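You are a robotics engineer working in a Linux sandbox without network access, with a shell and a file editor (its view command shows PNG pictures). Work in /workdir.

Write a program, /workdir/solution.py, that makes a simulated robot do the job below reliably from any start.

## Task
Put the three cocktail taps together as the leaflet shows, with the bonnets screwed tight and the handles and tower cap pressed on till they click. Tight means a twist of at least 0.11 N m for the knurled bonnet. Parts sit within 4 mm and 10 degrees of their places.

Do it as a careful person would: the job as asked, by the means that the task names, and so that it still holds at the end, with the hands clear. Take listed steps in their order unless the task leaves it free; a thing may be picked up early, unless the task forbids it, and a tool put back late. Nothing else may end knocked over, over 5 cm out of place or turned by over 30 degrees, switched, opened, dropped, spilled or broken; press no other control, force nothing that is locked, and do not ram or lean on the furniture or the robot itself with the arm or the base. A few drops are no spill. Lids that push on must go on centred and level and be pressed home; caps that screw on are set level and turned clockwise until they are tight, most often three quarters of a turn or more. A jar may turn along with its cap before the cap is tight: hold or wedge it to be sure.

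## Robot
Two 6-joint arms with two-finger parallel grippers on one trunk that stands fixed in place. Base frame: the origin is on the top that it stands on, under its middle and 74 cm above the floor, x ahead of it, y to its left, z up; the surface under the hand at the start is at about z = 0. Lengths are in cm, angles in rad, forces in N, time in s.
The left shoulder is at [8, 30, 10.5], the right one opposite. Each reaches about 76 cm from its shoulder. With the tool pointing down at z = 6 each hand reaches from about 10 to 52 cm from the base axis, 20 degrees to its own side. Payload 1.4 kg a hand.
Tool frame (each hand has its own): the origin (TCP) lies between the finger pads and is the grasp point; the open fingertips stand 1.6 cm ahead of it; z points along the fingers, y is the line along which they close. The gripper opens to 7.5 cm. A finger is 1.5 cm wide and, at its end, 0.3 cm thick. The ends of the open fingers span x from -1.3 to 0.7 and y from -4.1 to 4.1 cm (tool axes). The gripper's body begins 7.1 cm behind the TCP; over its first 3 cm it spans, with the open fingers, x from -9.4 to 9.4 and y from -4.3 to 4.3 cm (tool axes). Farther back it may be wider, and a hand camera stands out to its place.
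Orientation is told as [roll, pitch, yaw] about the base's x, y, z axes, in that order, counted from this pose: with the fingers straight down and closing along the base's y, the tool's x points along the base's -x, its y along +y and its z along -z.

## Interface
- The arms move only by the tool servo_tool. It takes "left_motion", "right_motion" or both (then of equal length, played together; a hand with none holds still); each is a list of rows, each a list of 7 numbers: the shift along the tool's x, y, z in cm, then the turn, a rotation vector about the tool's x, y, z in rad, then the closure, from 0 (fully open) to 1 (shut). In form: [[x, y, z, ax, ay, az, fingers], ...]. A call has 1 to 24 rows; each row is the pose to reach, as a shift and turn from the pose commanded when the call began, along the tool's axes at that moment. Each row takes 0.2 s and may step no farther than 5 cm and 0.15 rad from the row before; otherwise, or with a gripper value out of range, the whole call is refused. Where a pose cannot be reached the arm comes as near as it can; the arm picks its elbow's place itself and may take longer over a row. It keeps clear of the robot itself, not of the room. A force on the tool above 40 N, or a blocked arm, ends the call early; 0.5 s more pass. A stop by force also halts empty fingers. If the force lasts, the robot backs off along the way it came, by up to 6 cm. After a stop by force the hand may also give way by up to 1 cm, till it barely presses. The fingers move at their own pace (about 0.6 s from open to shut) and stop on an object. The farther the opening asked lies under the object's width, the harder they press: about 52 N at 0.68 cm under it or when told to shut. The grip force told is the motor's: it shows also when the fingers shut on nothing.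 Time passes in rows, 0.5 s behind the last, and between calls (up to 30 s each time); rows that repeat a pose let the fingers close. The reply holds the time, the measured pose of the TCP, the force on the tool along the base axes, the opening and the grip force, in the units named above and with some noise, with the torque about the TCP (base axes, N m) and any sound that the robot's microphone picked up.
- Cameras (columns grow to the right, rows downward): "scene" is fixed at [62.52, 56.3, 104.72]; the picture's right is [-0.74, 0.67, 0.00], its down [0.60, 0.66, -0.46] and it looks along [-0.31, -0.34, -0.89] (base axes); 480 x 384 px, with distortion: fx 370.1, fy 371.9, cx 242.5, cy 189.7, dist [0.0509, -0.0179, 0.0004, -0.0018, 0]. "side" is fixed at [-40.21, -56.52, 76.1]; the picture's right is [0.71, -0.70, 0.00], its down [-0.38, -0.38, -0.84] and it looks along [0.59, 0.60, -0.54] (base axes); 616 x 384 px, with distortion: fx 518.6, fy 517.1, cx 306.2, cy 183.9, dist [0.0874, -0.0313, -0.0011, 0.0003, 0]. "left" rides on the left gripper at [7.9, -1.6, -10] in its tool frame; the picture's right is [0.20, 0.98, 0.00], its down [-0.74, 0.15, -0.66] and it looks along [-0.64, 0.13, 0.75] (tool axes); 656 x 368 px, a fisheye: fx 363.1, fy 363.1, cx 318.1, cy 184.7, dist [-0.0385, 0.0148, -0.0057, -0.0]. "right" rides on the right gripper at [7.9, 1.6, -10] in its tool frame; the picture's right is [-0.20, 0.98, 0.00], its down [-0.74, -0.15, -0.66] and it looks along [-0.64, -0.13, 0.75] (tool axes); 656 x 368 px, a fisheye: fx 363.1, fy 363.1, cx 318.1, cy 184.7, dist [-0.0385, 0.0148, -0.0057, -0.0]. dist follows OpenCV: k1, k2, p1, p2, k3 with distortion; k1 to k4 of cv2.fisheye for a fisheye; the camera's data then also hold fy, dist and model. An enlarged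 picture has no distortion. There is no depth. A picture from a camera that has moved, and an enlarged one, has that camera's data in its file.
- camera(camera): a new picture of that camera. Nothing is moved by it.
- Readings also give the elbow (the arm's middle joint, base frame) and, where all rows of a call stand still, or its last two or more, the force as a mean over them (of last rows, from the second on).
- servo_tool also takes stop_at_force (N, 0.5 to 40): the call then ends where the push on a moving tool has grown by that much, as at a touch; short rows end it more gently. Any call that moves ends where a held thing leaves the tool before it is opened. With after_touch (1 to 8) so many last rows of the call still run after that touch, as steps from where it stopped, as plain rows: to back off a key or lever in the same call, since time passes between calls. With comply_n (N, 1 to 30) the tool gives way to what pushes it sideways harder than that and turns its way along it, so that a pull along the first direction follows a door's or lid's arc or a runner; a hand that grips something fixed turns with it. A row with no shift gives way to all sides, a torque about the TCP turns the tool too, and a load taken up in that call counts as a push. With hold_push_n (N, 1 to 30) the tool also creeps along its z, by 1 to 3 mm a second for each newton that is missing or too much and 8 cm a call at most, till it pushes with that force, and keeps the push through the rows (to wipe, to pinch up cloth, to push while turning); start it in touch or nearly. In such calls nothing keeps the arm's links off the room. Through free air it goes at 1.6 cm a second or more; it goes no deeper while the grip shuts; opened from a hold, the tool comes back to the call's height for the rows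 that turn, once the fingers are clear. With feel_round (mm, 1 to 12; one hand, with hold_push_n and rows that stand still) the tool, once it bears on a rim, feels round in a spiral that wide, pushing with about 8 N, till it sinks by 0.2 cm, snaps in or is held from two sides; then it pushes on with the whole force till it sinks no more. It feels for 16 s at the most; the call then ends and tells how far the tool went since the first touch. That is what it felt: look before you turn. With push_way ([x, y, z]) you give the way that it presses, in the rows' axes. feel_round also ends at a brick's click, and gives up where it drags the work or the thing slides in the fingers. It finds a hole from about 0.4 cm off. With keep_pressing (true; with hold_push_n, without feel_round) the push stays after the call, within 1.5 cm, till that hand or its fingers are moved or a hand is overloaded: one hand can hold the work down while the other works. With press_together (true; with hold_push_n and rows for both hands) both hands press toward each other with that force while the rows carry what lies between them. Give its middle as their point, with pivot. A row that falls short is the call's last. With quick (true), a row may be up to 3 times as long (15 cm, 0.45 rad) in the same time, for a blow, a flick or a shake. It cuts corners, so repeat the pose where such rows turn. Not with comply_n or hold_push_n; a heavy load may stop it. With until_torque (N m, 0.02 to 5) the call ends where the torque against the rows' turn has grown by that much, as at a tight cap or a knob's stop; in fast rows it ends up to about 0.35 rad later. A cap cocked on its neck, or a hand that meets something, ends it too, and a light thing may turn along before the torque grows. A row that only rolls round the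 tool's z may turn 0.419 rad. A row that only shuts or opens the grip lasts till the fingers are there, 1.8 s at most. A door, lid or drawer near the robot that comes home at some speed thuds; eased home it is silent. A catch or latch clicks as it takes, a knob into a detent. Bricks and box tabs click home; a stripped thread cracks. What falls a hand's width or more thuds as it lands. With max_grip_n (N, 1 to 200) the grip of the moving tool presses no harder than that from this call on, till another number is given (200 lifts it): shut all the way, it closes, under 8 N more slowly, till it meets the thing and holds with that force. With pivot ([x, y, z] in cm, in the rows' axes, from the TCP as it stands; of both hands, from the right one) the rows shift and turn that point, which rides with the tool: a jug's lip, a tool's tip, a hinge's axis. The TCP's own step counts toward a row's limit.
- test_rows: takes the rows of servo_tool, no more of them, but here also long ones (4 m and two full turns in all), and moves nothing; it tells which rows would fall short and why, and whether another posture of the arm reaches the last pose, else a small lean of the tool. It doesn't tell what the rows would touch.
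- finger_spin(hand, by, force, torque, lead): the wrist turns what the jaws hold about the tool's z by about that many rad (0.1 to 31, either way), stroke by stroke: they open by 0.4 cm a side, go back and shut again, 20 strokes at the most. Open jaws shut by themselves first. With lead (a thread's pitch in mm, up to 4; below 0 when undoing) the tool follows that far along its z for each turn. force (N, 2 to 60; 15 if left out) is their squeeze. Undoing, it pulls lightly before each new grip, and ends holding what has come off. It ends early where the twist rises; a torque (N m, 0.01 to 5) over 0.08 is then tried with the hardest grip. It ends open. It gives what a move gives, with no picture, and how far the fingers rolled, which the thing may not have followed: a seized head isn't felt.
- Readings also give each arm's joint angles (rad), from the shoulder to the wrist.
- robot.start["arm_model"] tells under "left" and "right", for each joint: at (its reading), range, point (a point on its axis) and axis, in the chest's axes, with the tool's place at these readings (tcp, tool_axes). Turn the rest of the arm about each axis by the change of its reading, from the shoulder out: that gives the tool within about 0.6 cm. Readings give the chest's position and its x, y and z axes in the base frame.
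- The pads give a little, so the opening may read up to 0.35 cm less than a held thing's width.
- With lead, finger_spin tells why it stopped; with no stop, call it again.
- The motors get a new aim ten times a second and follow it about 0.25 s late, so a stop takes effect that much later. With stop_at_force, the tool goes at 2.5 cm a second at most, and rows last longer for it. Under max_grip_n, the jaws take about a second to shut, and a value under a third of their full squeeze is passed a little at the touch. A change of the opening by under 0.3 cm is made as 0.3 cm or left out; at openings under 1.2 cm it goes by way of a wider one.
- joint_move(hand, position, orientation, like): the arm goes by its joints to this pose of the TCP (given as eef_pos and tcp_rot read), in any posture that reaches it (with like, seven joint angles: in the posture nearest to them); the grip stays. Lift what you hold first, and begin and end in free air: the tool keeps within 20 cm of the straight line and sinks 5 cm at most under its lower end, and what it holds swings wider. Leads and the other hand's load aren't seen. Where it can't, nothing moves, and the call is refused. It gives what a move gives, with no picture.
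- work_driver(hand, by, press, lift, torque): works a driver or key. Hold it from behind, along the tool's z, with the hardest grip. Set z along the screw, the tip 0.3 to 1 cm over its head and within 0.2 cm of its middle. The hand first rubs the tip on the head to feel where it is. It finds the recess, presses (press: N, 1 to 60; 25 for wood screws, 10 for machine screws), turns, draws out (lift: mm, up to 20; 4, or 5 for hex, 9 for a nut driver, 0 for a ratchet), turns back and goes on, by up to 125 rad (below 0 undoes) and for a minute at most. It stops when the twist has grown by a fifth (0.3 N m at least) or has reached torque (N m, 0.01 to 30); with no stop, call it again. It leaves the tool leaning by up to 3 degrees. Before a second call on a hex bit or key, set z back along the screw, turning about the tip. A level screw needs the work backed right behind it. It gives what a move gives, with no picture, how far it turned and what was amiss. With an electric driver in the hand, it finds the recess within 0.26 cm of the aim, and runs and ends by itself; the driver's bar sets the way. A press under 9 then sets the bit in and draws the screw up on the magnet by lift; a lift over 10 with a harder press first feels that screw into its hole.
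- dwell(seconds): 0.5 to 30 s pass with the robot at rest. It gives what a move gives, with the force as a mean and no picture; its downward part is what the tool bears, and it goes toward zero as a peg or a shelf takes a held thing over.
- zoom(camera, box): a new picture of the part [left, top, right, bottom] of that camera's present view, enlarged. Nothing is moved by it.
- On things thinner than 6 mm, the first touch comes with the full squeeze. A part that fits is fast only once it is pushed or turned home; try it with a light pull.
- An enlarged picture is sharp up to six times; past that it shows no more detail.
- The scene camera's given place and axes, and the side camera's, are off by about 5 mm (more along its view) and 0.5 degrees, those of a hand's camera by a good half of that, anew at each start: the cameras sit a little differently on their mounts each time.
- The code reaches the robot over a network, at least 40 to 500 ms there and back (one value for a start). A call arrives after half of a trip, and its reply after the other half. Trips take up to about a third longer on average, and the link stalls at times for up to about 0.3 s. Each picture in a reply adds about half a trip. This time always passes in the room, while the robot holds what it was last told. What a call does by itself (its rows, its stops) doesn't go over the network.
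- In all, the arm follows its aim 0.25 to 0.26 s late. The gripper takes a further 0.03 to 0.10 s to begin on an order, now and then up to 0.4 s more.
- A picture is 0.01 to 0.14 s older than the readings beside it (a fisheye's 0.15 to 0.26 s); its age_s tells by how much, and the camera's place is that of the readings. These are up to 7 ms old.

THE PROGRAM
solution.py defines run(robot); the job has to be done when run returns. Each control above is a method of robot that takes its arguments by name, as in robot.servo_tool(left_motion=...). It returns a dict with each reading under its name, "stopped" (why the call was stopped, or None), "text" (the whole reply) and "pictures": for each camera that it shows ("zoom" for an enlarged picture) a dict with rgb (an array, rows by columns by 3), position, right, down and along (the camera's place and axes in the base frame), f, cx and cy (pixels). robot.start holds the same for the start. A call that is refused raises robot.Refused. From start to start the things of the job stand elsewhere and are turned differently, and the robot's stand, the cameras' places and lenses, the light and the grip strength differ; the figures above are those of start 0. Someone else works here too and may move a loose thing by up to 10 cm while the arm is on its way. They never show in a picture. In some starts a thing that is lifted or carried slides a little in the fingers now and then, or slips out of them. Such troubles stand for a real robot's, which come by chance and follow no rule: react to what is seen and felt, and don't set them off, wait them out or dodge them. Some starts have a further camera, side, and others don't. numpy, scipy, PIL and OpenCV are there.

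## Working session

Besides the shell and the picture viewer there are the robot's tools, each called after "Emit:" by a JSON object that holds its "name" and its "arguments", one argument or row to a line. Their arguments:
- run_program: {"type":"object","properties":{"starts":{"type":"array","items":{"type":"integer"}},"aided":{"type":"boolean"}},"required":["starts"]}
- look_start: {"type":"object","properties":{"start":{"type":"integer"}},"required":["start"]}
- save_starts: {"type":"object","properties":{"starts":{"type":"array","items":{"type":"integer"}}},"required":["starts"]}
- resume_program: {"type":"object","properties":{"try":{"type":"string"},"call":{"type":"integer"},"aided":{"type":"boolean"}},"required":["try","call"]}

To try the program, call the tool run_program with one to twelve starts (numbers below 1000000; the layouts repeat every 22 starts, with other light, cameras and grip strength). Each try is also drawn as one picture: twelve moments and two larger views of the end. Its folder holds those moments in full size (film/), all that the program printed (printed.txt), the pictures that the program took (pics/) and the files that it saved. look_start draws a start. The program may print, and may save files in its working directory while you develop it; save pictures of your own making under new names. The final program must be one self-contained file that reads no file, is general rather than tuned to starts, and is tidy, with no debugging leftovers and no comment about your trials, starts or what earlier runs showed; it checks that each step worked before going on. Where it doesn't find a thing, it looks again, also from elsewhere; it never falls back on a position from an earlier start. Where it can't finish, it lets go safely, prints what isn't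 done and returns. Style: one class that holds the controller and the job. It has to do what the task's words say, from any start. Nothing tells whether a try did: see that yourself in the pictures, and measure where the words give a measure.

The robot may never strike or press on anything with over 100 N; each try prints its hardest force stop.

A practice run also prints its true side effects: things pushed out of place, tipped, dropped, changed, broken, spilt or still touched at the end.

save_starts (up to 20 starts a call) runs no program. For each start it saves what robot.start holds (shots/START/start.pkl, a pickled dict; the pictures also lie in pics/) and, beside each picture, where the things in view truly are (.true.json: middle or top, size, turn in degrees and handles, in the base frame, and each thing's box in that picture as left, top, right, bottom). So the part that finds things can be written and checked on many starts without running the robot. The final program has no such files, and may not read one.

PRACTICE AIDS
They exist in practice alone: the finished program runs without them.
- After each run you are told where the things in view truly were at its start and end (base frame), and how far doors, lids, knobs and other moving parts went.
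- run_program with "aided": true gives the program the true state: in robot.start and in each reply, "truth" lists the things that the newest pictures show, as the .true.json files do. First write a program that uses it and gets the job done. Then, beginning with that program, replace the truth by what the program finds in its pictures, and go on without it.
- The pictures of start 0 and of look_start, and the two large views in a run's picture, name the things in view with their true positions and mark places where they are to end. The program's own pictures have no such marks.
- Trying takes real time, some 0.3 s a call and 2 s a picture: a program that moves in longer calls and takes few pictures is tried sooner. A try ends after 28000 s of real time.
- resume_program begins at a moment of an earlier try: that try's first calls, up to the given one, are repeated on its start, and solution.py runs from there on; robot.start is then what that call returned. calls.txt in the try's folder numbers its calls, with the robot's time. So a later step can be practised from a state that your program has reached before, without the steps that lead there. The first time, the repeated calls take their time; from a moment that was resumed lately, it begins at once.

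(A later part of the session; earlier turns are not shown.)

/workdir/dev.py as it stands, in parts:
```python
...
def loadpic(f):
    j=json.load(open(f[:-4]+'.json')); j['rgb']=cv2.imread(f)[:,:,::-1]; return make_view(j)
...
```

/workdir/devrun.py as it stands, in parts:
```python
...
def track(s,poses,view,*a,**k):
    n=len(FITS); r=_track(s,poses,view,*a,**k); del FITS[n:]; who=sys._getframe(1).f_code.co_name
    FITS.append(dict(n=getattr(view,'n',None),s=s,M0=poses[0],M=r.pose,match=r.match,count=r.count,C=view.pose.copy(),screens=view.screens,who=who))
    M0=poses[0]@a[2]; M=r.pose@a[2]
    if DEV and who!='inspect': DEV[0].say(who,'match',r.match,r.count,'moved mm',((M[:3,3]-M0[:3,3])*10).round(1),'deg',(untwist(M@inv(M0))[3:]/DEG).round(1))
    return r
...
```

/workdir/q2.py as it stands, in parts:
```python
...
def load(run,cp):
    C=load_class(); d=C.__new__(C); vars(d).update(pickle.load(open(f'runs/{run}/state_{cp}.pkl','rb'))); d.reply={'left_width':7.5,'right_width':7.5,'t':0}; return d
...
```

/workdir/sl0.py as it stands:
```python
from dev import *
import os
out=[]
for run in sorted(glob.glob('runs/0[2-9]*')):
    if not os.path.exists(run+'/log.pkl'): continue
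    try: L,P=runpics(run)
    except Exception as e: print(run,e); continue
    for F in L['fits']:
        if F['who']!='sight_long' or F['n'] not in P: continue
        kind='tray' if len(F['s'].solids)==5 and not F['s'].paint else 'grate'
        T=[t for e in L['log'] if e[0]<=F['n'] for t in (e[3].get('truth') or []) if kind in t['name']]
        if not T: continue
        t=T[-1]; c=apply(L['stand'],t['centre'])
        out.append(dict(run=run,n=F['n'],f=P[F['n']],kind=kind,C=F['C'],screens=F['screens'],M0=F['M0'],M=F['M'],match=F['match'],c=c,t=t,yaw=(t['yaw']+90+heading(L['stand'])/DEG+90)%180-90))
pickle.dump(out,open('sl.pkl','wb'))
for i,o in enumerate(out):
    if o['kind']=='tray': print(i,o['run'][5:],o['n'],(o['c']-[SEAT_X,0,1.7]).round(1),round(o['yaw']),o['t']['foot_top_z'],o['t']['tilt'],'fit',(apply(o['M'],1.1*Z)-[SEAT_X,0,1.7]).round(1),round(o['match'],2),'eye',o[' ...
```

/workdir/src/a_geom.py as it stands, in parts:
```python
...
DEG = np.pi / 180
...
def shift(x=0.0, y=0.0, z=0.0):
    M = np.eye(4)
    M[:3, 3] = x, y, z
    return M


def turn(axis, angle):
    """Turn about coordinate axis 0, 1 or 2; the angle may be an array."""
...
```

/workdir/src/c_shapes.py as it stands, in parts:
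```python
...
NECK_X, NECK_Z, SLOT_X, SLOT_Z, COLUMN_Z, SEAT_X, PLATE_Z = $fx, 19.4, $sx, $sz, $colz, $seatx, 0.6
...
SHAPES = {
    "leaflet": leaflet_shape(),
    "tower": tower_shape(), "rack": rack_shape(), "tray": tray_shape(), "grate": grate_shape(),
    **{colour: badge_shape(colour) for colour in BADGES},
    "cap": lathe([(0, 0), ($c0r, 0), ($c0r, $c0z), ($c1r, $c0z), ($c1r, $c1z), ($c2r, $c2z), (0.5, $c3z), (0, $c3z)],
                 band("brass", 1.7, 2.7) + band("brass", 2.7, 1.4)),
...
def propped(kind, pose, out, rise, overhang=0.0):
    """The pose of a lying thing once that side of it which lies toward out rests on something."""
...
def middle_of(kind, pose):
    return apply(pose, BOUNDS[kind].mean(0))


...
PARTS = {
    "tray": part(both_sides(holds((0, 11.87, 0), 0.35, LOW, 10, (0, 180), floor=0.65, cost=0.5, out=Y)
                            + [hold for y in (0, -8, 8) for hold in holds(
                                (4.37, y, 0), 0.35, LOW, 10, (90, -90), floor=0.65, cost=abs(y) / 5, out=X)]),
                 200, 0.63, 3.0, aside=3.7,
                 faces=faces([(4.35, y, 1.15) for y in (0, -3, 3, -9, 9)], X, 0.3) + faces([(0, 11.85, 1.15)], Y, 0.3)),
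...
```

```bash
cd /workdir && cp -r src old/src_045 && cat dev.py && cat sl1.py && OMP_NUM_THREADS=1 python3 sl0.py | tail -130
```

```text
import json,re,pickle,glob,sys,time
import numpy as np, cv2
np.set_printoptions(suppress=True,precision=3,linewidth=190)
def params(): return json.load(open('/workdir/params.json'))
def subst(src,par,nd=3): return re.sub(r'\$(\w+)',lambda m:repr(round(float(par[m.group(1)]),nd)),src)
def source(f): return open('/workdir/src/'+f).read()
exec(source('a_geom.py')+source('b_vision.py'))
def shapes(par=None):
    g=dict(globals()); exec(subst(source('c_shapes.py'),par or params(),6),g); return g
exec(subst(source('c_shapes.py'),params()))
from tile import tile
def draw(s,M,view,im=None,k=1,col=(0,255,0),gamma=.7,spacing=5):
    if im is None: im=cv2.resize((255*(np.clip(view.rgb[:,:,::-1],0,255)/255)**gamma).astype(np.uint8),None,fx=k,fy=k,interpolation=cv2.INTER_CUBIC)
    for p in outline(s,M,view,spacing)[2]: cv2.circle(im,tuple(np.round(((p+.5)*k-.5)*16).astype(int)),14,col,-1,cv2.LINE_AA,4)
    return im
def pinhole(p,f=None,size=None):
    """remap a start picture to a pinhole one"""
    H,W=p['rgb'].shape[:2]; f=f or p['f']; w,h=size or (W,H); K=np.array([[p['f'],0,p['cx']],[0,p.get('fy',p['f']),p['cy']],[0,0,1]]); N=np.array([[f,0,w/2],[0,f,h/2],[0,0,1]])
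    if p.get('model')=='fisheye': m=cv2.fisheye.initUndistortRectifyMap(K,np.array(p['dist']),np.eye(3),N,(w,h),cv2.CV_32FC1)
    else: m=cv2.initUndistortRectifyMap(K,np.array(p.get('dist',[0.]*5)),np.eye(3),N,(w,h),cv2.CV_32FC1)
    return dict(p,rgb=cv2.remap(np.ascontiguousarray(p['rgb']),*m,cv2.INTER_CUBIC,borderMode=cv2.BORDER_REPLICATE),f=f,cx=w/2,cy=h/2)
def refine(groups,free,sched=(3,3,2,2,1.5,1.5,1,1,.8,.8),pw=20,save=True):
    """groups: Records with M, items=[(maker(g)->shape, view)], spread, pivot(optional)"""
    par=params(); n=len(free)
    for G in groups: G.M0=G.M.copy(); G.pivot=getattr(G,'pivot',np.eye(4))
    for sg in sched:
        g0=shapes(par); gs=[shapes({**par,f:par[f]+1e-4}) for f in free]
        A=np.zeros((n,n)); b=np.zeros(n); keep=[]
        for G in groups:
            rows=[]
            for mk,v in G.items:
                s=mk(g0); P,Q,uv,nr=outline(s,G.M,v,5); N=inv(v.pose)@G.M; eye=inv(N)[:3,3]; step=5*norm(eye)/v.f
                if not len(P): continue
                P0=edges(s,eye,step)[0]; idx=np.array([np.argmin(np.abs(P0-p).sum(1)) for p in P])
                g=v.f/Q[:,2:]*np.c_[nr,-(nr*Q[:,:2]).sum(1)/Q[:,2]]@N[:3,:3]; Jp=np.zeros((len(P),n))
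                for j,gg in enumerate(gs):
                    P1=edges(mk(gg),eye,step)[0]
                    if P1.shape==P0.shape: Jp[:,j]=((P1-P0)[idx]*g).sum(1)/1e-4
                Jp[np.abs(Jp)>2e3]=0; g=g@G.pivot[:3,:3]
                off,w=edge_peaks(v,uv,nr,int(3*sg+2)); a=w*np.exp(-.5*(off/sg)**2); tot=a.sum(1)
                rows.append(np.c_[g,np.cross(apply(inv(G.pivot),P),g),tot/(tot+.15),(a*off).sum(1)/(tot+1e-9),Jp])
            r=np.vstack(rows); Jm,W,tgt,Jp=r[:,:6],r[:,6],r[:,7],r[:,8:]; G.match=W.mean()
            pr=np.diag(np.square(2/np.array(G.spread))); sofar=untwist(inv(G.M0@G.pivot)@G.M@G.pivot)
            Hm=inv(Jm.T@(Jm*W[:,None])+pr); B=Jm.T@(Jp*W[:,None]); gm=Jm.T@(W*tgt)*1.3-pr@sofar
            A+=Jp.T@(Jp*W[:,None])-B.T@Hm@B; b+=Jp.T@(W*tgt)*1.3-B.T@Hm@gm; keep.append((Hm,B,gm))
        x=np.linalg.solve(A+pw*np.eye(n),b)
        for f,d in zip(free,x): par[f]=round(par[f]+float(d),4)
        for G,(Hm,B,gm) in zip(groups,keep): G.M=G.M@G.pivot@twist(Hm@(gm-B@x))@inv(G.pivot)
    print({k:round(par[k],3) for k in free}); print(np.round([G.match for G in groups],2))
    if save: json.dump(par,open('/workdir/params.json','w'))
    return shapes(par)
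def setp(**kw):
    p=params(); p.update(kw); json.dump(p,open('/workdir/params.json','w'))
def base_of(h): return shift(6,30*SIDE[h])
def grid(r,step,dims=2):
    a=np.arange(-r,r+1e-6,step); return np.array([(x,y,0) for x in a for y in a])
def coarse(s,M,v,r=3,step=.4,yaws=(0,),depths=(0,)):
    """shift across the view"""
    best=(-9,M); d=apply(M,(0,0,0))-v.pose[:3,3]; d/=norm(d); u=np.cross(d,v.pose[:3,0]); u/=norm(u); off=grid(r,step)@np.array([u,np.cross(d,u),d])
    for a in yaws:
        for dd in depths:
            N=shift(*(d*dd))@M@turn(2,a*DEG); sc=scores(s,N,[v],off,step); i=sc.argmax()
            if sc[i]>best[0]: best=(sc[i],shift(*off[i])@N)
    return best[1]
def handview(e,mount=np.eye(4)):
    h=e['h']; v=make_view(e['pic']); F=base_of(h)@read_pose(e['read'],h); v.pose=F@mount@inv(F)@v.pose; v.screens=moved(F,fingers(e['read'][h+'_width']).solids); v.tool=F; return v
def load_class():
    exec(subst(''.join(open(f).read() for f in sorted(glob.glob('/workdir/src/[d-z]*.py'))),params()),globals()); return TapAssembly
def lastrun(): return sorted(glob.glob('/workdir/runs/*'))[-1]
def state(run,n):
    T=load_class(); d=T.__new__(T); vars(d).update(pickle.load(open(glob.glob('/workdir/runs/%03d_*/state_%d.pkl'%(run,n))[0],'rb'))); [setattr(a,'name',a.hand) for a in d.arms if hasattr(a,'hand')]; return d
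def loadpic(f):
    j=json.load(open(f[:-4]+'.json')); j['rgb']=cv2.imread(f)[:,:,::-1]; return make_view(j)
def runpics(run):
    L=pickle.load(open(run+'/log.pkl','rb')); zs=[e[0] for e in L['log'] if e[1]=='zoom']
    return L,dict(zip(zs,sorted(glob.glob(run+'/pics/*_zoom.png'),key=lambda f:int(f.split('/')[-1].split('_')[0]))[-len(zs):]))
def laststate(run):
    T=load_class(); d=T.__new__(T); f=max(glob.glob(run+'/state_*.pkl'),key=lambda f:int(f.split('_')[-1][:-4])); vars(d).update(pickle.load(open(f,'rb'))); return d
def replay(d,L,P,n,but=()):
    """the view of call n, situated as things are in d"""
    v=loadpic(P[n]); v.n=n; d.reply=[e[3] for e in L['log'] if e[0]<=n and 't' in e[3]][-1]
    for a in d.arms: a.read=read_pose(d.reply,a.name)
    sn=next((s for s in L['snaps'] if s['n']==n),None)
    if sn: v.arm=next(a for a in d.arms if a.name==sn['hand']); v.arm.read=sn['told']@inv(v.arm.mount); v.joints=d.joints(v.arm)
    else: v.pose=next(c for c in d.cameras if c.name==next(e[2]['camera'] for e in L['log'] if e[0]==n)).pose
    return d.situate(v,but)
KINDS={'drip tray':'tray','drip grate':'grate','negroni badge':'red','spritz badge':'orange','mojito badge':'green','valve lever':'lever','nylon bush':'bush','knurled bonnet':'bonnet','tap handle':'handle','tower cap':'cap'}
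def truths(S,stand,L=None):
    T={}
    for ts in [json.load(open(f))['things'] for f in glob.glob(f'/workdir/shots/{S}/pics/*.true.json')]+([e[3].get('truth') or [] for e in L['log']] if L else []):
        for t in ts: T[(t['name'],round(t['centre'][0]),round(t['centre'][1]))]=t
    out=[Record(kind=KINDS[t['name']],pose=stand@shift(*t['centre'][:2],t['foot_top_z'][0])@turn(2,(t['yaw']+90)*DEG)) for t in T.values()]
    red=next(t for t in out if t.kind=='red'); return out+[Record(kind='rack',pose=levelled(red.pose,0))]
def endstate(run):
    """state at the end of a run"""
    if isinstance(run,str) and '/' not in run: run='/workdir/runs/'+run
    d=laststate(run); L=pickle.load(open(run+'/log.pkl','rb')); d.things=L['things']; d.stand=L['stand']
    for a,s in zip(d.arms,L['arms']): vars(a).update(s)
    d.reply=[e[3] for e in L['log'] if 't' in e[3]][-1]; return d,L
from dev import *
S=pickle.load(open('sl.pkl','rb'))
a,b=4.68,12.19
RIM=moved(shift(SEAT_X),[block((x,-b-.4,.6),(x+.4,b+.4,1.23)) for x in (a,-a-.4)]+[block((-a,y,.6),(a,y+.4,1.23)) for y in (b,-b-.4)])
def run(o,rim,mode):
    kind=o['kind']; goal=shift(SEAT_X,0,.6 if kind=='tray' else 1.0)
    v=loadpic(o['f']); v.pose=o['C']; v.screens=o['screens']+(RIM if rim else [])
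    half,rimh=BOUNDS[kind][1]-.5,PARTS[kind].depth; flat=o['M0']; goal=max(alike(kind,goal),key=lambda M:M[:3,0]@flat[:3,0])
    poses=[flat]+[shift(z=rimh)@flat@turn(2,a*DEG) for a in range(-12,13,3)]
    for out,a in product((X,-X,Y,-Y),(-3,0,3)):
        span=2*abs(out@half)-max((flat[:3,3]-goal[:3,3])@flat[:3,:3]@out,0); poses.append(propped(kind,flat@turn(2,a*DEG),out,rimh/span))
    seen=track(SHAPES[kind],poses,v,1.5,[.5,.5,.2,.015,.03,.04],shift(z=1.5),level=True)
    home=fit(SHAPES[kind],goal,[v],[.1,.1,.01,.001,.001,.01],(3,2,1.2,.9),shift(z=1.5))
    return seen,home,goal
for i,o in enumerate(S):
    if o['kind']!=sys.argv[1] or abs(o['c'][0]-SEAT_X)>2: continue
    seen,home,goal=run(o,True,0); e=untwist(inv(goal)@seen.pose); h=untwist(inv(goal)@home.pose)
    print(i,o['t']['foot_top_z'],o['t']['tilt'],'free',e[:3].round(1),(e[3:]/DEG).round(1),round(seen.match,2),seen.count,'home',h[:2].round(2),round(home.match,2),home.count)
45 031_start1 80 [-3.5  0.3  0.7] 0 [1.3, 3.5] 0 fit [-3.5  0.4  0.6] 0.87 eye [-32.   4.  25.]
46 031_start1 93 [-3.3  0.2  0.6] 0 [0.6, 3.9] 7 fit [-3.4  0.1  0.5] 0.85 eye [-30.  14.  24.]
47 031_start1 107 [0.2 0.  0. ] 0 [0.6, 2.8] 0 fit [ 0.  -0.1  0. ] 0.87 eye [-31.  -0.  26.]
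50 031_start2 82 [-3.6  0.9  0.7] 0 [1.3, 3.5] 0 fit [-3.7  0.4  0.7] 0.86 eye [-33.  -9.  27.]
51 031_start2 95 [-3.5  0.3  0.6] 0 [0.6, 4.0] 7 fit [-3.5 -0.   0.5] 0.78 eye [-26.  -1.  32.]
52 031_start2 108 [0.2 0.3 0. ] 0 [0.6, 2.8] 0 fit [-0.1 -0.7  0.5] 0.85 eye [-31.  -6.  26.]
53 031_start2 121 [0.2 0.4 0. ] 0 [0.6, 2.8] 0 fit [-0.3 -0.3  0.5] 0.87 eye [-31.  -3.  27.]
54 031_start2 137 [0.2 0.4 0. ] 0 [0.6, 2.8] 0 fit [-0.4 -0.1  0.1] 0.85 eye [-29.  -0.  27.]
55 031_start2 151 [0.2 0.4 0. ] 0 [0.6, 2.8] 0 fit [ 0.  -0.1 -0. ] 0.86 eye [-30.  -6.  26.]
58 032_start3 82 [-2.9  0.6  0.7] 0 [1.3, 3.5] 0 fit [-3.6  0.4  0.5] 0.86 eye [-31.  -4.  30.]
59 032_start3 95 [-2.8  0.2  0.6] 0 [0.6, 3.9] 7 fit [-3.5 -0.   0.5] 0.86 eye [-33.   1.  26.]
60 032_start3 110 [0.9 0.3 0. ] 0 [0.6, 2.8] 0 fit [0.3 0.1 0.1] 0.85 eye [-32.  -1.  24.]
63 032_start5 67 [-4.1  0.7  0.7] 0 [1.3, 3.5] 0 fit [-3.9  0.9  0.8] 0.85 eye [-31. -10.  25.]
64 032_start5 80 [-3.9 -0.4  0.6] 0 [0.6, 4.0] 8 fit [-3.6 -0.1  0.4] 0.85 eye [-35.  -3.  26.]
65 032_start5 96 [-0.1 -0.4  0. ] 0 [0.6, 2.8] 0 fit [-0.2 -0.5  0.4] 0.85 eye [-32.  -4.  26.]
66 032_start5 109 [-0.1 -0.4  0. ] 0 [0.6, 2.8] 0 fit [ 0.1 -0.   0. ] 0.86 eye [-32.   2.  27.]
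70 036_start47 71 [-3.   0.4  0.7] -1 [1.3, 3.5] 0 fit [-2.6  0.3  0.5] 0.84 eye [-34.   2.  21.]
71 036_start47 86 [-0.3  0.3  0.4] -2 [0.6, 3.5] 4 fit [0.  0.  0.3] 0.85 eye [-34.  -2.  24.]
72 036_start47 99 [0.  0.2 0. ] 0 [0.6, 2.8] 0 fit [-0.2  0.3  0.4] 0.86 eye [-33.   3.  25.]
73 036_start47 113 [0.  0.1 0. ] 0 [0.6, 2.8] 0 fit [-0.3  0.4  0.6] 0.85 eye [-29.   3.  27.]
74 036_start47 126 [0.  0.1 0. ] 0 [0.6, 2.8] 0 fit [-0.2  0.3  0.4] 0.85 eye [-32.   3.  25.]
75 036_start47 142 [0.  0.1 0. ] 0 [0.6, 2.8] 0 fit [ 0.5 -1.4 -0.4] 0.83 eye [-28. -11.  27.]
76 036_start47 155 [0.  0.1 0. ] 0 [0.6, 2.8] 0 fit [-0.1 -0.   0. ] 0.83 eye [-28.  -2.  27.]
77 036_start47 169 [-0.2  0.1  0. ] 0 [0.6, 2.8] 0 fit [-0.4 -0.6  0.3] 0.85 eye [-33.  -6.  23.]
78 036_start47 182 [-0.2  0.1  0. ] 0 [0.6, 2.8] 0 fit [-0.2 -0.2  0.2] 0.84 eye [-33. -11.  24.]
79 036_start47 195 [-0.2  0.3  0. ] 0 [0.6, 2.8] 0 fit [-0.4  0.5  0.3] 0.84 eye [-32.   4.  24.]
80 036_start47 208 [-0.2  0.3  0. ] 0 [0.6, 2.8] 0 fit [-0.2  0.2  0.1] 0.85 eye [-30.  12.  25.]
81 036_start47 221 [-0.2  0.2  0. ] 0 [0.6, 2.8] 0 fit [0. 0. 0.] 0.85 eye [-32.   1.  24.]
84 036_start67 110 [-5.  -0.4  0.7] 1 [1.3, 3.5] 0 fit [-3.5  0.4  0.6] 0.87 eye [-35.  -1.  25.]
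85 036_start67 123 [-4.9 -0.7  0.6] 1 [0.6, 3.9] 7 fit [-3.4  0.   0.5] 0.87 eye [-30.  -5.  28.]
86 036_start67 137 [-1.4 -0.7  0. ] 1 [0.6, 2.8] 0 fit [ 0.2  0.1 -0.2] 0.86 eye [-34.  -6.  23.]
90 036_start68 78 [-3.2  0.8  0.7] 1 [1.3, 3.5] 0 fit [-3.5  0.7  0.6] 0.86 eye [-34.   6.  26.]
91 036_start68 93 [-3.1  0.3  0.6] 1 [0.6, 3.9] 7 fit [-3.3  0.   0.4] 0.86 eye [-33.   4.  26.]
92 036_start68 108 [0.5 0.4 0. ] 0 [0.6, 2.8] 0 fit [-0.2  0.2  0.3] 0.84 eye [-30.  -0.  28.]
93 036_start68 121 [0.5 0.4 0. ] 0 [0.6, 2.8] 0 fit [-0.5  0.5  0.3] 0.86 eye [-36.   5.  22.]
94 036_start68 134 [0.5 0.4 0. ] 0 [0.6, 2.8] 0 fit [ 0.   0.2 -0. ] 0.86 eye [-30.   9.  26.]
98 037_start76 103 [-3.7  1.   0.7] 0 [1.3, 3.5] 0 fit [-3.5  0.6  0.5] 0.87 eye [-34.   6.  24.]
99 037_start76 103 [-3.7  1.   0.7] 0 [1.3, 3.5] 0 fit [-0.   0.2 -0. ] 0.21 eye [-34.   6.  24.]
100 037_start76 118 [-3.5  0.3  0.6] 0 [0.6, 3.9] 7 fit [-3.4 -0.   0.5] 0.85 eye [-34.   4.  21.]
101 037_start76 118 [-3.5  0.3  0.6] 0 [0.6, 3.9] 7 fit [0.1 0.4 0. ] 0.19 eye [-34.   4.  21.]
102 037_start76 133 [0.  0.4 0. ] 0 [0.6, 2.8] 0 fit [ 0.1 -0.1 -0.1] 0.87 eye [-29.  15.  23.]
103 037_start76 133 [0.  0.4 0. ] 0 [0.6, 2.8] 0 fit [ 0.1 -0.1 -0. ] 0.86 eye [-29.  15.  23.]
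112 037_start79 131 [0.5 2.7 0.7] 0 [1.3, 3.5] 0 fit [0.6 3.4 0.5] 0.86 eye [-33.   7.  26.]
113 037_start79 131 [0.5 2.7 0.7] 0 [1.3, 3.5] 0 fit [-0.2  0.3 -0. ] 0.55 eye [-33.   7.  26.]
114 037_start79 144 [ 0.5 -0.6  0.4] 0 [0.6, 3.5] 5 fit [0.5 0.1 0.3] 0.86 eye [-29.   7.  27.]
115 037_start79 144 [ 0.5 -0.6  0.4] 0 [0.6, 3.5] 5 fit [-0.   0.1  0. ] 0.64 eye [-29.   7.  27.]
116 037_start79 160 [ 0.1 -0.6  0. ] 0 [0.6, 2.8] 0 fit [-0.2 -0.   0.1] 0.86 eye [-31.  -3.  26.]
117 037_start79 160 [ 0.1 -0.6  0. ] 0 [0.6, 2.8] 0 fit [-0.1  0.1 -0. ] 0.86 eye [-31.  -3.  26.]
124 040_start88 129 [-3.  -0.2  0.6] 0 [0.6, 3.9] 7 fit [-3.4  0.2  0.7] 0.85 eye [-30.  11.  26.]
125 040_start88 129 [-3.  -0.2  0.6] 0 [0.6, 3.9] 7 fit [-0.   0.1 -0. ] 0.35 eye [-30.  11.  26.]
126 040_start88 144 [ 0.6 -0.3  0. ] 0 [0.6, 2.8] 0 fit [-0.8  0.1 -0.5] 0.81 eye [-24.  -9.  30.]
127 040_start88 144 [ 0.6 -0.3  0. ] 0 [0.6, 2.8] 0 fit [ 0.1 -0.   0. ] 0.76 eye [-24.  -9.  30.]
128 040_start88 156 [ 0.6 -0.3  0. ] 0 [0.6, 2.8] 0 fit [ 0.1 -0.1  0.1] 0.85 eye [-32. -12.  22.]
129 040_start88 156 [ 0.6 -0.3  0. ] 0 [0.6, 2.8] 0 fit [ 0.  -0.1  0. ] 0.83 eye [-32. -12.  22.]
138 040_start92 118 [-3.1  2.8  0.7] 3 [1.3, 3.5] 0 fit [-2.9  1.6  0.8] 0.8 eye [-34.   5.  23.]
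139 040_start92 118 [-3.1  2.8  0.7] 3 [1.3, 3.5] 0 fit [-0.1  0.3 -0. ] 0.2 eye [-34.   5.  23.]
140 040_start92 128 [-3.   1.8  0.7] 5 [1.3, 3.5] 0 fit [-2.9  2.   0.8] 0.81 eye [-28.  14.  27.]
141 040_start92 128 [-3.   1.8  0.7] 5 [1.3, 3.5] 0 fit [-0.7  0.  -0. ] 0.16 eye [-28.  14.  27.]
142 040_start92 142 [-2.8 -0.2  0.5] 5 [0.6, 3.8] 5 fit [-2.6 -0.2  0.4] 0.76 eye [-25.  14.  26.]
143 040_start92 142 [-2.8 -0.2  0.5] 5 [0.6, 3.8] 5 fit [-0.3 -0.  -0. ] 0.23 eye [-25.  14.  26.]
144 040_start92 157 [-0. -0.  0.] 0 [0.6, 2.8] 0 fit [-0.3 -0.9  0.9] 0.83 eye [-29.  -9.  25.]
145 040_start92 157 [-0. -0.  0.] 0 [0.6, 2.8] 0 fit [ 0.2 -0.   0. ] 0.82 eye [-29.  -9.  25.]
156 043_start60 252 [-3.3 -0.6  0.5] 2 [0.6, 3.9] 7 fit [-3.2 -0.   0.6] 0.86 eye [-33. -10.  22.]
157 043_start60 252 [-3.3 -0.6  0.5] 2 [0.6, 3.9] 7 fit [-0. -0.  0.] 0.16 eye [-33. -10.  22.]
158 043_start60 265 [-0.  -0.5  0. ] 0 [0.6, 2.8] 0 fit [ 0.3  0.1 -0.1] 0.87 eye [-30.  -6.  27.]
159 043_start60 265 [-0.  -0.5  0. ] 0 [0.6, 2.8] 0 fit [0.3 0.1 0. ] 0.84 eye [-30.  -6.  27.]
188 043_start75 172 [-2.4 -0.1  0.6] 2 [0.6, 3.9] 7 fit [-3.3 -0.1  0.4] 0.86 eye [-35.  -2.  27.]
189 043_start75 172 [-2.4 -0.1  0.6] 2 [0.6, 3.9] 7 fit [0.  0.1 0. ] 0.18 eye [-35.  -2.  27.]
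190 043_start75 186 [1.1 0.  0. ] 0 [0.6, 2.8] 0 fit [ 0.1  0.1 -0. ] 0.83 eye [-33. -14.  20.]
191 043_start75 186 [1.1 0.  0. ] 0 [0.6, 2.8] 0 fit [0.2 0.1 0. ] 0.81 eye [-33. -14.  20.]
218 044_start82 128 [-3.7 -0.5  0.6] 0 [0.6, 3.9] 7 fit [-3.4  0.   0.6] 0.79 eye [-26. -19.  26.]
219 044_start82 128 [-3.7 -0.5  0.6] 0 [0.6, 3.9] 7 fit [-0.2  0.1 -0. ] 0.29 eye [-26. -19.  26.]
220 044_start82 141 [-0.2 -0.6  0. ] 0 [0.6, 2.8] 0 fit [ 0.3 -0.1  0. ] 0.86 eye [-32.  -7.  22.]
221 044_start82 141 [-0.2 -0.6  0. ] 0 [0.6, 2.8] 0 fit [ 0.3 -0.1 -0. ] 0.84 eye [-32.  -7.  22.]
222 044_start82 241 [-0.2 -0.6  0. ] 0 [0.6, 2.8] 0 fit [0.  0.  0.1] 0.85 eye [-32.  -2.  24.]
223 044_start82 241 [-0.2 -0.6  0. ] 0 [0.6, 2.8] 0 fit [0.1 0.  0. ] 0.85 eye [-32.  -2.  24.]
228 044_start97 108 [-3.7 -0.7  0.7] 0 [1.3, 3.5] 0 fit [-3.9 -0.1  0.6] 0.86 eye [-32.  -7.  28.]
229 044_start97 108 [-3.7 -0.7  0.7] 0 [1.3, 3.5] 0 fit [-0.1  0.2  0. ] 0.27 eye [-32.  -7.  28.]
230 044_start97 122 [ 0.2 -0.7  0.4] -1 [0.6, 3.5] 2 fit [-0.  -0.3  0.3] 0.87 eye [-32.   1.  26.]
231 044_start97 122 [ 0.2 -0.7  0.4] -1 [0.6, 3.5] 2 fit [ 0.2 -0.3  0. ] 0.82 eye [-32.   1.  26.]
232 044_start97 137 [ 0.2 -0.4  0. ] -1 [0.6, 2.8] 0 fit [-0.4 -0.4  0.5] 0.86 eye [-35.  -4.  24.]
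233 044_start97 137 [ 0.2 -0.4  0. ] -1 [0.6, 2.8] 0 fit [ 0.1  0.1 -0. ] 0.84 eye [-35.  -4.  24.]
234 044_start97 1549 [ 0.2 -0.4  0. ] -1 [0.6, 2.8] 0 fit [ 0.1  0.1 -0. ] 0.85 eye [-29.  -8.  27.]
235 044_start97 1549 [ 0.2 -0.4  0. ] -1 [0.6, 2.8] 0 fit [0.1 0.1 0. ] 0.85 eye [-29.  -8.  27.]
240 045_start112 148 [-3.1  0.5  0.7] 0 [1.3, 3.5] 0 fit [-3.5  0.5  0.7] 0.85 eye [-34.   9.  27.]
241 045_start112 148 [-3.1  0.5  0.7] 0 [1.3, 3.5] 0 fit [ 0. -0.  0.] 0.26 eye [-34.   9.  27.]
242 045_start112 163 [-2.9 -0.   0.6] 0 [0.6, 3.9] 7 fit [-3.3 -0.1  0.4] 0.87 eye [-34.   1.  25.]
243 045_start112 163 [-2.9 -0.   0.6] 0 [0.6, 3.9] 7 fit [-0.1 -0.   0. ] 0.22 eye [-34.   1.  25.]
244 045_start112 178 [0.6 0.1 0. ] 0 [0.6, 2.8] 0 fit [-0.2 -0.6  0.7] 0.82 eye [-29.  -6.  27.]
245 045_start112 178 [0.6 0.1 0. ] 0 [0.6, 2.8] 0 fit [ 0.2 -0.   0. ] 0.8 eye [-29.  -6.  27.]
252 045_start123 168 [-0.3  2.4  0.4] 0 [0.6, 3.6] 2 fit [-0.   3.1  0.7] 0.75 eye [-23.  22.  25.]
253 045_start123 168 [-0.3  2.4  0.4] 0 [0.6, 3.6] 2 fit [ 0.2 -0.  -0. ] 0.53 eye [-23.  22.  25.]
254 045_start123 183 [-0.3  2.4  0.4] 0 [0.6, 3.6] 2 fit [0.2 3.1 0.4] 0.86 eye [-32.  -5.  24.]
255 045_start123 183 [-0.3  2.4  0.4] 0 [0.6, 3.6] 2 fit [ 0.5 -0.2  0. ] 0.71 eye [-32.  -5.  24.]
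256 045_start123 197 [-0.2 -0.8  0. ] 0 [0.6, 2.8] 0 fit [-0.2  0.2  0.3] 0.85 eye [-32.   1.  24.]
257 045_start123 197 [-0.2 -0.8  0. ] 0 [0.6, 2.8] 0 fit [ 0.1 -0.1 -0. ] 0.86 eye [-32.   1.  24.]
262 045_start20 104 [-3.   0.3  0.7] 1 [1.3, 3.5] 0 fit [-2.9  0.8  0.6] 0.86 eye [-32.   8.  25.]
263 045_start20 104 [-3.   0.3  0.7] 1 [1.3, 3.5] 0 fit [ 0.   0.2 -0. ] 0.17 eye [-32.   8.  25.]
264 045_start20 117 [-3.  -0.3  0.7] 1 [1.3, 3.5] 0 fit [-2.5 -0.4 -0.1] 0.79 eye [-23.  21.  25.]
265 045_start20 117 [-3.  -0.3  0.7] 1 [1.3, 3.5] 0 fit [-0.7  0.  -0. ] 0.33 eye [-23.  21.  25.]
266 045_start20 135 [-3.6 -0.2  0.7] -2 [1.3, 3.5] 0 fit [-2.2 -1.5  0.4] 0.53 eye [-31. -13.  24.]
267 045_start20 135 [-3.6 -0.2  0.7] -2 [1.3, 3.5] 0 fit [-0.   0.2  0. ] 0.22 eye [-31. -13.  24.]
268 045_start20 176 [ 0.5 -3.8  0.7] -1 [1.3, 3.5] 0 fit [ 0.6 -3.4  0.7] 0.85 eye [-26. -21.  25.]
269 045_start20 176 [ 0.5 -3.8  0.7] -1 [1.3, 3.5] 0 fit [-0. -0. -0.] 0.4 eye [-26. -21.  25.]
270 045_start20 189 [ 0.3 -3.9  0.7] 0 [1.3, 3.5] 0 fit [ 0.6 -3.4  0.6] 0.83 eye [-28. -14.  26.]
271 045_start20 189 [ 0.3 -3.9  0.7] 0 [1.3, 3.5] 0 fit [-0. -0.  0.] 0.44 eye [-28. -14.  26.]
272 045_start20 204 [ 0.1 -3.8  0.7] 0 [1.3, 3.5] 0 fit [ 1.1 -2.8  0.1] 0.82 eye [-34.  -8.  21.]
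273 045_start20 204 [ 0.1 -3.8  0.7] 0 [1.3, 3.5] 0 fit [0.1 0.  0. ] 0.33 eye [-34.  -8.  21.]
274 045_start20 215 [ 1.7 -1.2  0.7] -1 [1.3, 3.5] 0 fit [ 1.4 -1.6  1.1] 0.82 eye [-26. -14.  26.]
275 045_start20 215 [ 1.7 -1.2  0.7] -1 [1.3, 3.5] 0 fit [-0. -0.  0.] 0.4 eye [-26. -14.  26.]
276 045_start20 230 [ 1.1 -1.2  0.7] -2 [1.3, 3.5] 0 fit [ 1.3 -0.7  0.6] 0.83 eye [-28.   2.  29.]
277 045_start20 230 [ 1.1 -1.2  0.7] -2 [1.3, 3.5] 0 fit [ 0.1  0.1 -0. ] 0.56 eye [-28.   2.  29.]
278 045_start20 245 [ 0.5 -1.3  0.7] -1 [1.3, 3.5] 0 fit [ 0.8 -1.   0.6] 0.82 eye [-33. -13.  22.]
279 045_start20 245 [ 0.5 -1.3  0.7] -1 [1.3, 3.5] 0 fit [-0.3 -0.  -0. ] 0.45 eye [-33. -13.  22.]
280 045_start20 258 [ 0.5 -0.5  0.4] -1 [0.6, 3.5] 5 fit [0.7 0.  0.4] 0.83 eye [-28.   9.  27.]
281 045_start20 258 [ 0.5 -0.5  0.4] -1 [0.6, 3.5] 5 fit [-0.2 -0.1 -0. ] 0.69 eye [-28.   9.  27.]
282 045_start20 271 [-0.  -0.4  0.4] -1 [0.6, 3.5] 4 fit [0.2 0.1 0.2] 0.83 eye [-26.  -4.  30.]
283 045_start20 271 [-0.  -0.4  0.4] -1 [0.6, 3.5] 4 fit [ 0.1 -0.   0. ] 0.68 eye [-26.  -4.  30.]
284 045_start20 285 [-0.1 -0.3  0. ] 0 [0.6, 2.8] 0 fit [-0.3 -0.2  0.3] 0.86 eye [-33.  -2.  23.]
285 045_start20 285 [-0.1 -0.3  0. ] 0 [0.6, 2.8] 0 fit [-0.   0.1  0. ] 0.85 eye [-33.  -2.  23.]
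290 045_start21 165 [-3.3 -7.5  0.7] 0 [1.3, 3.5] 0 fit [-3.8  0.1  1. ] 0.66 eye [-33.   7.  25.]
291 045_start21 165 [-3.3 -7.5  0.7] 0 [1.3, 3.5] 0 fit [-0.1 -0.1 -0. ] 0.23 eye [-33.   7.  25.]
292 045_start21 179 [-1.4 -7.7  0.7] -15 [1.3, 3.5] 0 fit [-0.8  0.3 -0.3] 0.58 eye [-33.  -2.  24.]
293 045_start21 179 [-1.4 -7.7  0.7] -15 [1.3, 3.5] 0 fit [-0.2 -0.  -0. ] 0.31 eye [-33.  -2.  24.]
294 045_start21 212 [ 0.7 -4.4  0.7] 0 [1.3, 3.5] 0 fit [ 0.7 -3.8  0.4] 0.82 eye [-34.   3.  23.]
295 045_start21 212 [ 0.7 -4.4  0.7] 0 [1.3, 3.5] 0 fit [-0.1 -0.  -0. ] 0.36 eye [-34.   3.  23.]
296 045_start21 225 [ 0.2 -4.4  0.4] 0 [0.6, 3.6] 2 fit [-0.  -3.8  0.2] 0.84 eye [-30. -12.  25.]
297 045_start21 225 [ 0.2 -4.4  0.4] 0 [0.6, 3.6] 2 fit [ 0. -0.  0.] 0.54 eye [-30. -12.  25.]
298 045_start21 238 [ 0.3 -0.5  0. ] 0 [0.6, 2.8] 0 fit [ 0.2  0.1 -0.1] 0.82 eye [-27. -16.  23.]
299 045_start21 238 [ 0.3 -0.5  0. ] 0 [0.6, 2.8] 0 fit [ 0.1  0.  -0. ] 0.8 eye [-27. -16.  23.]
```

```bash
cd /workdir && cat > sl2.py <<'EOF'
from dev import *
S=pickle.load(open('sl.pkl','rb'))
seen_keys=set(); D=[]
for o in S:
    if (o['run'],o['n']) in seen_keys or int(o['run'][5:8])<36: continue
    seen_keys.add((o['run'],o['n'])); D.append(o)
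zero={}
for o in D:
    if o['kind']=='tray' and o['t']['foot_top_z']==[0.6,2.8]: zero[o['run']]=o['c']-[SEAT_X,0,1.7]
def variant(o,v,spread,yaws=range(-12,13,3),reach=1.5,plaus=False):
    kind=o['kind']; goal=shift(SEAT_X,0,.6 if kind=='tray' else 1.0); rim=PARTS[kind].depth
    flat=o['M0']
    poses=[flat]+[shift(z=rim)@flat@turn(2,a*DEG) for a in yaws]
    for out,a in product((X,-X,Y,-Y),(-3,0,3)):
        overhang=max((flat[:3,3]-goal[:3,3])@flat[:3,:3]@out,0)
        poses.append(propped(kind,flat@turn(2,a*DEG),out,rim,overhang))
    if plaus:
        off=flat[:3,:3].T@(flat[:3,3]-goal[:3,3])
        poses=poses[1:]
    return track(SHAPES[kind],poses,v,reach,spread,shift(z=1.5),level=True)
if __name__=='__main__':
  E=[]
  for o in D:
    if o['kind']!=sys.argv[1] or o['run'] not in zero: continue
    v=loadpic(o['f']); v.pose=o['C']; v.screens=o['screens']
    c=o['c']-zero[o['run']]*[1,1,0]; row=[]
    for spread in ([.5,.5,.2,.015,.03,.04],[.5,.5,.06,.005,.012,.04],[.5,.5,.02,.002,.005,.04]):
        s=variant(o,v,spread); e=middle_of(o['kind'],s.pose)-c; row+=[e.round(1),round(np.arccos(s.pose[2,2])/DEG),round(s.match,2),'|']; E.append(norm(e))
    print(o['run'][5:],o['n'],(c-[SEAT_X,0,1.7]).round(1),round(o['yaw']),o['t']['tilt'],'||',*row,flush=True)
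  E=np.array(E).reshape(-1,3); print(np.median(E,0),np.percentile(E,90,axis=0),E.mean(0))
EOF
(OMP_NUM_THREADS=1 python3 sl2.py tray > a.txt &  OMP_NUM_THREADS=1 python3 sl2.py grate > b.txt; wait); cat a.txt
```

```text
036_start47 71 [-2.8  0.2  0.7] -1 0 || [ 0.2  0.1 -0.1] 1 0.84 | [ 0.1  0.1 -0.1] 1 0.84 | [0.  0.1 0. ] 1 0.81 |
036_start47 86 [-0.1  0.1  0.4] -2 4 || [ 0.1 -0.1 -0. ] 4 0.85 | [ 0.1 -0.1 -0. ] 4 0.85 | [ 0.1 -0.1 -0. ] 4 0.84 |
036_start47 99 [ 0.2 -0.   0. ] 0 0 || [-0.4  0.3  0.4] 1 0.86 | [-0.5  0.3  0.5] 1 0.85 | [-0.1  0.1  0.1] 0 0.85 |
036_start47 113 [ 0.2 -0.1  0. ] 0 0 || [-0.5  0.5  0.7] 1 0.85 | [-0.2  0.1  0.1] 1 0.85 | [-0.2  0.1  0.1] 1 0.85 |
036_start47 126 [ 0.2 -0.1  0. ] 0 0 || [-0.4  0.4  0.5] 1 0.85 | [-0.4  0.4  0.6] 1 0.85 | [-0.1  0.1  0.1] 1 0.85 |
036_start47 142 [ 0.2 -0.1  0. ] 0 0 || [-0.4 -0.   0.4] 2 0.82 | [-0.4 -0.   0.4] 2 0.82 | [-0.3 -0.   0.4] 2 0.82 |
036_start47 155 [ 0.2 -0.1  0. ] 0 0 || [ 0.2  0.1 -0.1] 0 0.83 | [-0.4  0.1  0.3] 5 0.83 | [0.1 0.  0.1] 0 0.82 |
036_start47 169 [-0.  -0.1  0. ] 0 0 || [-0.4 -0.5  0.4] 1 0.85 | [-0.  -0.1  0.1] 0 0.85 | [-0.1 -0.1  0.1] 0 0.85 |
036_start47 182 [-0.  -0.1  0. ] 0 0 || [-0.8 -1.1  0.9] 3 0.83 | [-0.7 -1.1  0.8] 2 0.83 | [-0.  -0.   0.1] 0 0.84 |
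036_start47 195 [0.  0.1 0. ] 0 0 || [-0.4  0.4  0.4] 0 0.83 | [-0.3  0.1  0.1] 1 0.84 | [-0.1  0.1  0.1] 1 0.85 |
036_start47 208 [0.  0.1 0. ] 0 0 || [-0.2  0.1  0.2] 1 0.85 | [-0.2  0.1  0. ] 1 0.84 | [-0.2  0.1  0.1] 1 0.84 |
036_start47 221 [0. 0. 0.] 0 0 || [0.  0.  0.1] 0 0.85 | [0.  0.  0.1] 0 0.85 | [0.1 0.  0.1] 0 0.84 |
036_start67 110 [-3.6  0.4  0.7] 1 0 || [ 0.1  0.  -0. ] 0 0.87 | [ 0.1 -0.   0. ] 0 0.87 | [0.1 0.  0. ] 0 0.87 |
036_start67 123 [-3.5  0.1  0.6] 1 7 || [ 0.1 -0.   0. ] 8 0.87 | [ 0.2 -0.  -0. ] 7 0.87 | [ 0.2 -0.  -0. ] 7 0.87 |
036_start67 137 [0. 0. 0.] 1 0 || [-0.7 -0.5  0.6] 2 0.85 | [-0.7 -0.5  0.6] 1 0.85 | [ 0.1 -0.   0.1] 0 0.85 |
036_start68 78 [-3.7  0.4  0.7] 1 0 || [ 0.2  0.3 -0. ] 1 0.86 | [0.2 0.3 0. ] 0 0.86 | [0.2 0.3 0. ] 0 0.86 |
036_start68 93 [-3.6 -0.1  0.6] 1 7 || [ 0.3  0.1 -0.1] 6 0.86 | [ 0.2  0.2 -0. ] 6 0.86 | [ 0.2  0.2 -0. ] 6 0.86 |
036_start68 108 [0. 0. 0.] 0 0 || [-0.2  0.2  0.4] 2 0.84 | [-0.1  0.1  0.4] 2 0.83 | [-0.1  0.1  0.4] 2 0.82 |
036_start68 121 [0. 0. 0.] 0 0 || [-0.5  0.5  0.3] 1 0.86 | [-0.1  0.1  0. ] 0 0.85 | [-0.1  0.1  0.1] 0 0.85 |
036_start68 134 [0. 0. 0.] 0 0 || [0.  0.2 0. ] 1 0.86 | [0.  0.2 0. ] 1 0.86 | [0.  0.2 0.1] 1 0.85 |
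037_start76 103 [-3.7  0.6  0.7] 0 0 || [ 0.2  0.  -0.2] 0 0.87 | [ 0.2  0.1 -0.1] 0 0.87 | [ 0.1  0.1 -0. ] 0 0.87 |
037_start76 118 [-3.5 -0.1  0.6] 0 7 || [ 0.1  0.1 -0. ] 6 0.85 | [ 0.1  0.1 -0. ] 6 0.84 | [ 0.1  0.1 -0. ] 6 0.84 |
037_start76 133 [0. 0. 0.] 0 0 || [ 0.1 -0.1 -0. ] 0 0.87 | [ 0.1 -0.1  0. ] 0 0.87 | [ 0.1 -0.1  0.1] 0 0.86 |
037_start79 131 [0.4 3.3 0.7] 0 0 || [ 0.2  0.1 -0.1] 1 0.86 | [ 0.1 -0.1 -0. ] 0 0.85 | [ 0.1 -0.1 -0. ] 0 0.85 |
037_start79 144 [0.4 0.  0.4] 0 5 || [ 0.1  0.1 -0. ] 4 0.86 | [ 0.1  0.1 -0. ] 4 0.85 | [ 0.1  0.1 -0. ] 4 0.85 |
037_start79 160 [0. 0. 0.] 0 0 || [-0.5 -0.3  0.4] 1 0.84 | [-0.2 -0.1  0.2] 0 0.86 | [-0.1  0.1  0.1] 0 0.86 |
040_start88 129 [-3.6  0.1  0.6] 0 7 || [0.2 0.1 0.1] 8 0.85 | [ 0.2  0.1 -0. ] 6 0.85 | [ 0.2  0.1 -0. ] 6 0.85 |
040_start88 144 [0. 0. 0.] 0 0 || [-0.8  0.1 -0.4] 1 0.81 | [-0.1 -0.   0.4] 2 0.81 | [-0.1 -0.   0.4] 2 0.81 |
040_start88 156 [0. 0. 0.] 0 0 || [ 0.1 -0.1  0.1] 0 0.85 | [ 0.1 -0.1  0.1] 0 0.84 | [ 0.1 -0.1  0.1] 0 0.84 |
040_start92 118 [-3.1  2.8  0.7] 3 0 || [ 0.2 -1.2  0.1] 1 0.8 | [ 0.3 -1.1 -0. ] 1 0.81 | [ 0.3 -1.1  0. ] 1 0.81 |
040_start92 128 [-3.   1.8  0.7] 5 0 || [0.1 0.2 0.2] 1 0.81 | [0.1 0.2 0.1] 1 0.8 | [ 0.2  0.2 -0.3] 2 0.8 |
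040_start92 142 [-2.8 -0.2  0.5] 5 5 || [ 0.3  0.  -0. ] 5 0.76 | [ 0.2  0.  -0. ] 6 0.76 | [0.2 0.  0. ] 6 0.76 |
040_start92 157 [0. 0. 0.] 0 0 || [-0.3 -0.9  1. ] 3 0.83 | [ 0.2 -0.   0.1] 1 0.84 | [ 0.3 -0.   0.1] 0 0.82 |
043_start60 252 [-3.3 -0.1  0.5] 2 7 || [0.1 0.1 0.2] 7 0.86 | [0.1 0.1 0.1] 7 0.86 | [0.1 0.1 0.1] 7 0.85 |
043_start60 265 [0. 0. 0.] 0 0 || [ 0.3  0.1 -0. ] 1 0.87 | [0.3 0.1 0. ] 1 0.86 | [ 0.1 -0.1  0.4] 2 0.85 |
043_start75 172 [-3.5 -0.1  0.6] 2 7 || [ 0.2  0.1 -0.1] 6 0.86 | [ 0.2  0.1 -0.1] 6 0.86 | [ 0.1  0.1 -0. ] 7 0.86 |
043_start75 186 [0. 0. 0.] 0 0 || [0.1 0.1 0.1] 1 0.83 | [0.1 0.1 0.1] 1 0.82 | [0.2 0.1 0.1] 0 0.82 |
044_start82 128 [-3.5  0.1  0.6] 0 7 || [ 0.1 -0.1  0.1] 8 0.79 | [ 0.2 -0.   0. ] 8 0.78 | [ 0.2 -0.  -0. ] 7 0.78 |
044_start82 141 [0. 0. 0.] 0 0 || [ 0.3 -0.1  0.1] 1 0.86 | [ 0.3 -0.1  0.1] 1 0.86 | [ 0.3 -0.1  0.1] 0 0.85 |
044_start82 241 [0. 0. 0.] 0 0 || [0.  0.  0.1] 2 0.85 | [ 0.1 -0.1  0.1] 0 0.85 | [ 0.1 -0.1  0.1] 0 0.85 |
044_start97 108 [-3.9 -0.3  0.7] 0 0 || [0.  0.2 0. ] 0 0.86 | [ 0.1  0.2 -0. ] 0 0.86 | [0.  0.1 0. ] 0 0.85 |
044_start97 122 [-0.  -0.3  0.4] -1 2 || [-0.  0. -0.] 1 0.87 | [ 0.   0.1 -0. ] 1 0.87 | [-0.   0.1 -0. ] 1 0.87 |
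044_start97 137 [0. 0. 0.] -1 0 || [-0.3 -0.4  0.5] 1 0.86 | [-0.4 -0.4  0.6] 1 0.86 | [0.1 0.1 0.1] 0 0.85 |
044_start97 1549 [0. 0. 0.] -1 0 || [0.1 0.1 0.1] 1 0.85 | [0.1 0.1 0.1] 0 0.85 | [0.1 0.2 0.1] 0 0.85 |
045_start112 148 [-3.7  0.4  0.7] 0 0 || [0.2 0.1 0. ] 1 0.85 | [0.2 0.1 0. ] 1 0.86 | [0.2 0.1 0. ] 1 0.85 |
045_start112 163 [-3.5 -0.1  0.6] 0 7 || [ 0.2 -0.  -0.1] 6 0.87 | [ 0.2  0.  -0.1] 7 0.87 | [ 0.2  0.1 -0. ] 7 0.86 |
045_start112 178 [0. 0. 0.] 0 0 || [-0.2 -0.6  0.8] 2 0.82 | [ 0.2 -0.   0.1] 1 0.83 | [ 0.2 -0.   0.1] 0 0.81 |
045_start123 168 [-0.1  3.2  0.4] 0 2 || [ 0.  -0.1  0.4] 1 0.75 | [ 0.1 -0.1  0.3] 1 0.75 | [ 0.1 -0.1  0.3] 1 0.75 |
045_start123 183 [-0.1  3.2  0.4] 0 2 || [ 0.3 -0.1  0.1] 2 0.86 | [ 0.3 -0.1  0. ] 2 0.86 | [ 0.3 -0.1  0. ] 2 0.85 |
045_start123 197 [0. 0. 0.] 0 0 || [-0.2  0.2  0.4] 1 0.85 | [-0.2  0.2  0.4] 1 0.85 | [ 0.1 -0.1  0.1] 0 0.85 |
045_start20 104 [-2.9  0.6  0.7] 1 0 || [-0.   0.2 -0. ] 1 0.86 | [-0.   0.2  0. ] 1 0.86 | [-0.   0.2  0. ] 0 0.85 |
045_start20 117 [-2.9 -0.   0.7] 1 0 || [ 0.3 -0.4 -0.7] 4 0.79 | [ 0.  -0.  -0.1] 1 0.76 | [-0.   0.1  0. ] 0 0.75 |
045_start20 135 [-3.5  0.1  0.7] -2 0 || [ 1.3 -1.6 -0.2] 8 0.53 | [ 1.5 -1.6 -0.4] 6 0.5 | [ 1.7 -1.6 -0.4] 4 0.46 |
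045_start20 176 [ 0.6 -3.5  0.7] -1 0 || [-0.   0.1  0. ] 0 0.85 | [-0.   0.1  0. ] 0 0.84 | [-0.   0.1  0. ] 0 0.84 |
045_start20 189 [ 0.4 -3.6  0.7] 0 0 || [ 0.2  0.2 -0. ] 1 0.83 | [0.2 0.2 0. ] 1 0.83 | [0.2 0.2 0. ] 0 0.83 |
045_start20 204 [ 0.2 -3.5  0.7] 0 0 || [ 0.9  0.7 -0.5] 1 0.82 | [0.2 0.1 0. ] 0 0.8 | [0.2 0.1 0. ] 0 0.8 |
045_start20 215 [ 1.8 -0.9  0.7] -1 0 || [-0.4 -0.7  0.4] 2 0.82 | [ 0.1 -0.7 -0.4] 2 0.76 | [-0.1 -0.7  0. ] 0 0.74 |
045_start20 230 [ 1.2 -0.9  0.7] -2 0 || [ 0.1  0.2 -0. ] 1 0.83 | [ 0.1  0.2 -0. ] 0 0.83 | [ 0.1  0.2 -0. ] 0 0.83 |
045_start20 245 [ 0.6 -1.   0.7] -1 0 || [ 0.2  0.  -0. ] 0 0.82 | [0.2 0.  0. ] 0 0.82 | [0.2 0.  0. ] 0 0.82 |
045_start20 258 [ 0.6 -0.2  0.4] -1 5 || [0.1 0.2 0.1] 4 0.83 | [ 0.1  0.2 -0. ] 5 0.84 | [0.1 0.2 0. ] 5 0.83 |
045_start20 271 [ 0.1 -0.1  0.4] -1 4 || [ 0.1  0.2 -0.1] 5 0.83 | [-0.1  0.1  0. ] 5 0.83 | [-0.   0.1  0. ] 4 0.82 |
045_start20 285 [0. 0. 0.] 0 0 || [-0.3 -0.2  0.4] 1 0.86 | [-0.4 -0.2  0.5] 1 0.85 | [-0.9 -0.2  0.4] 4 0.77 |
045_start21 165 [-3.6 -6.9  0.7] 0 0 || [-0.2  7.1  0.3] 1 0.66 | [0.  6.6 0. ] 1 0.66 | [0.  6.6 0. ] 1 0.66 |
045_start21 179 [-1.7 -7.2  0.7] -15 0 || [ 0.8  7.5 -0.9] 1 0.58 | [1.5 5.7 0. ] 0 0.57 | [1.6 5.7 0. ] 0 0.57 |
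045_start21 212 [ 0.4 -3.9  0.7] 0 0 || [ 0.3  0.1 -0.2] 0 0.82 | [ 0.2  0.2 -0. ] 0 0.81 | [ 0.1  0.2 -0. ] 0 0.8 |
045_start21 225 [-0.1 -3.9  0.4] 0 2 || [ 0.1  0.1 -0.2] 1 0.84 | [ 0.1  0.1 -0.3] 1 0.84 | [-0.1  0.2  0. ] 2 0.84 |
045_start21 238 [0. 0. 0.] 0 0 || [ 0.2  0.1 -0. ] 1 0.82 | [0.2 0.  0. ] 1 0.82 | [0.1 0.  0.1] 0 0.81 |
[0.274 0.235 0.199] [1.117 0.808 0.46 ] [0.664 0.525 0.455]
```

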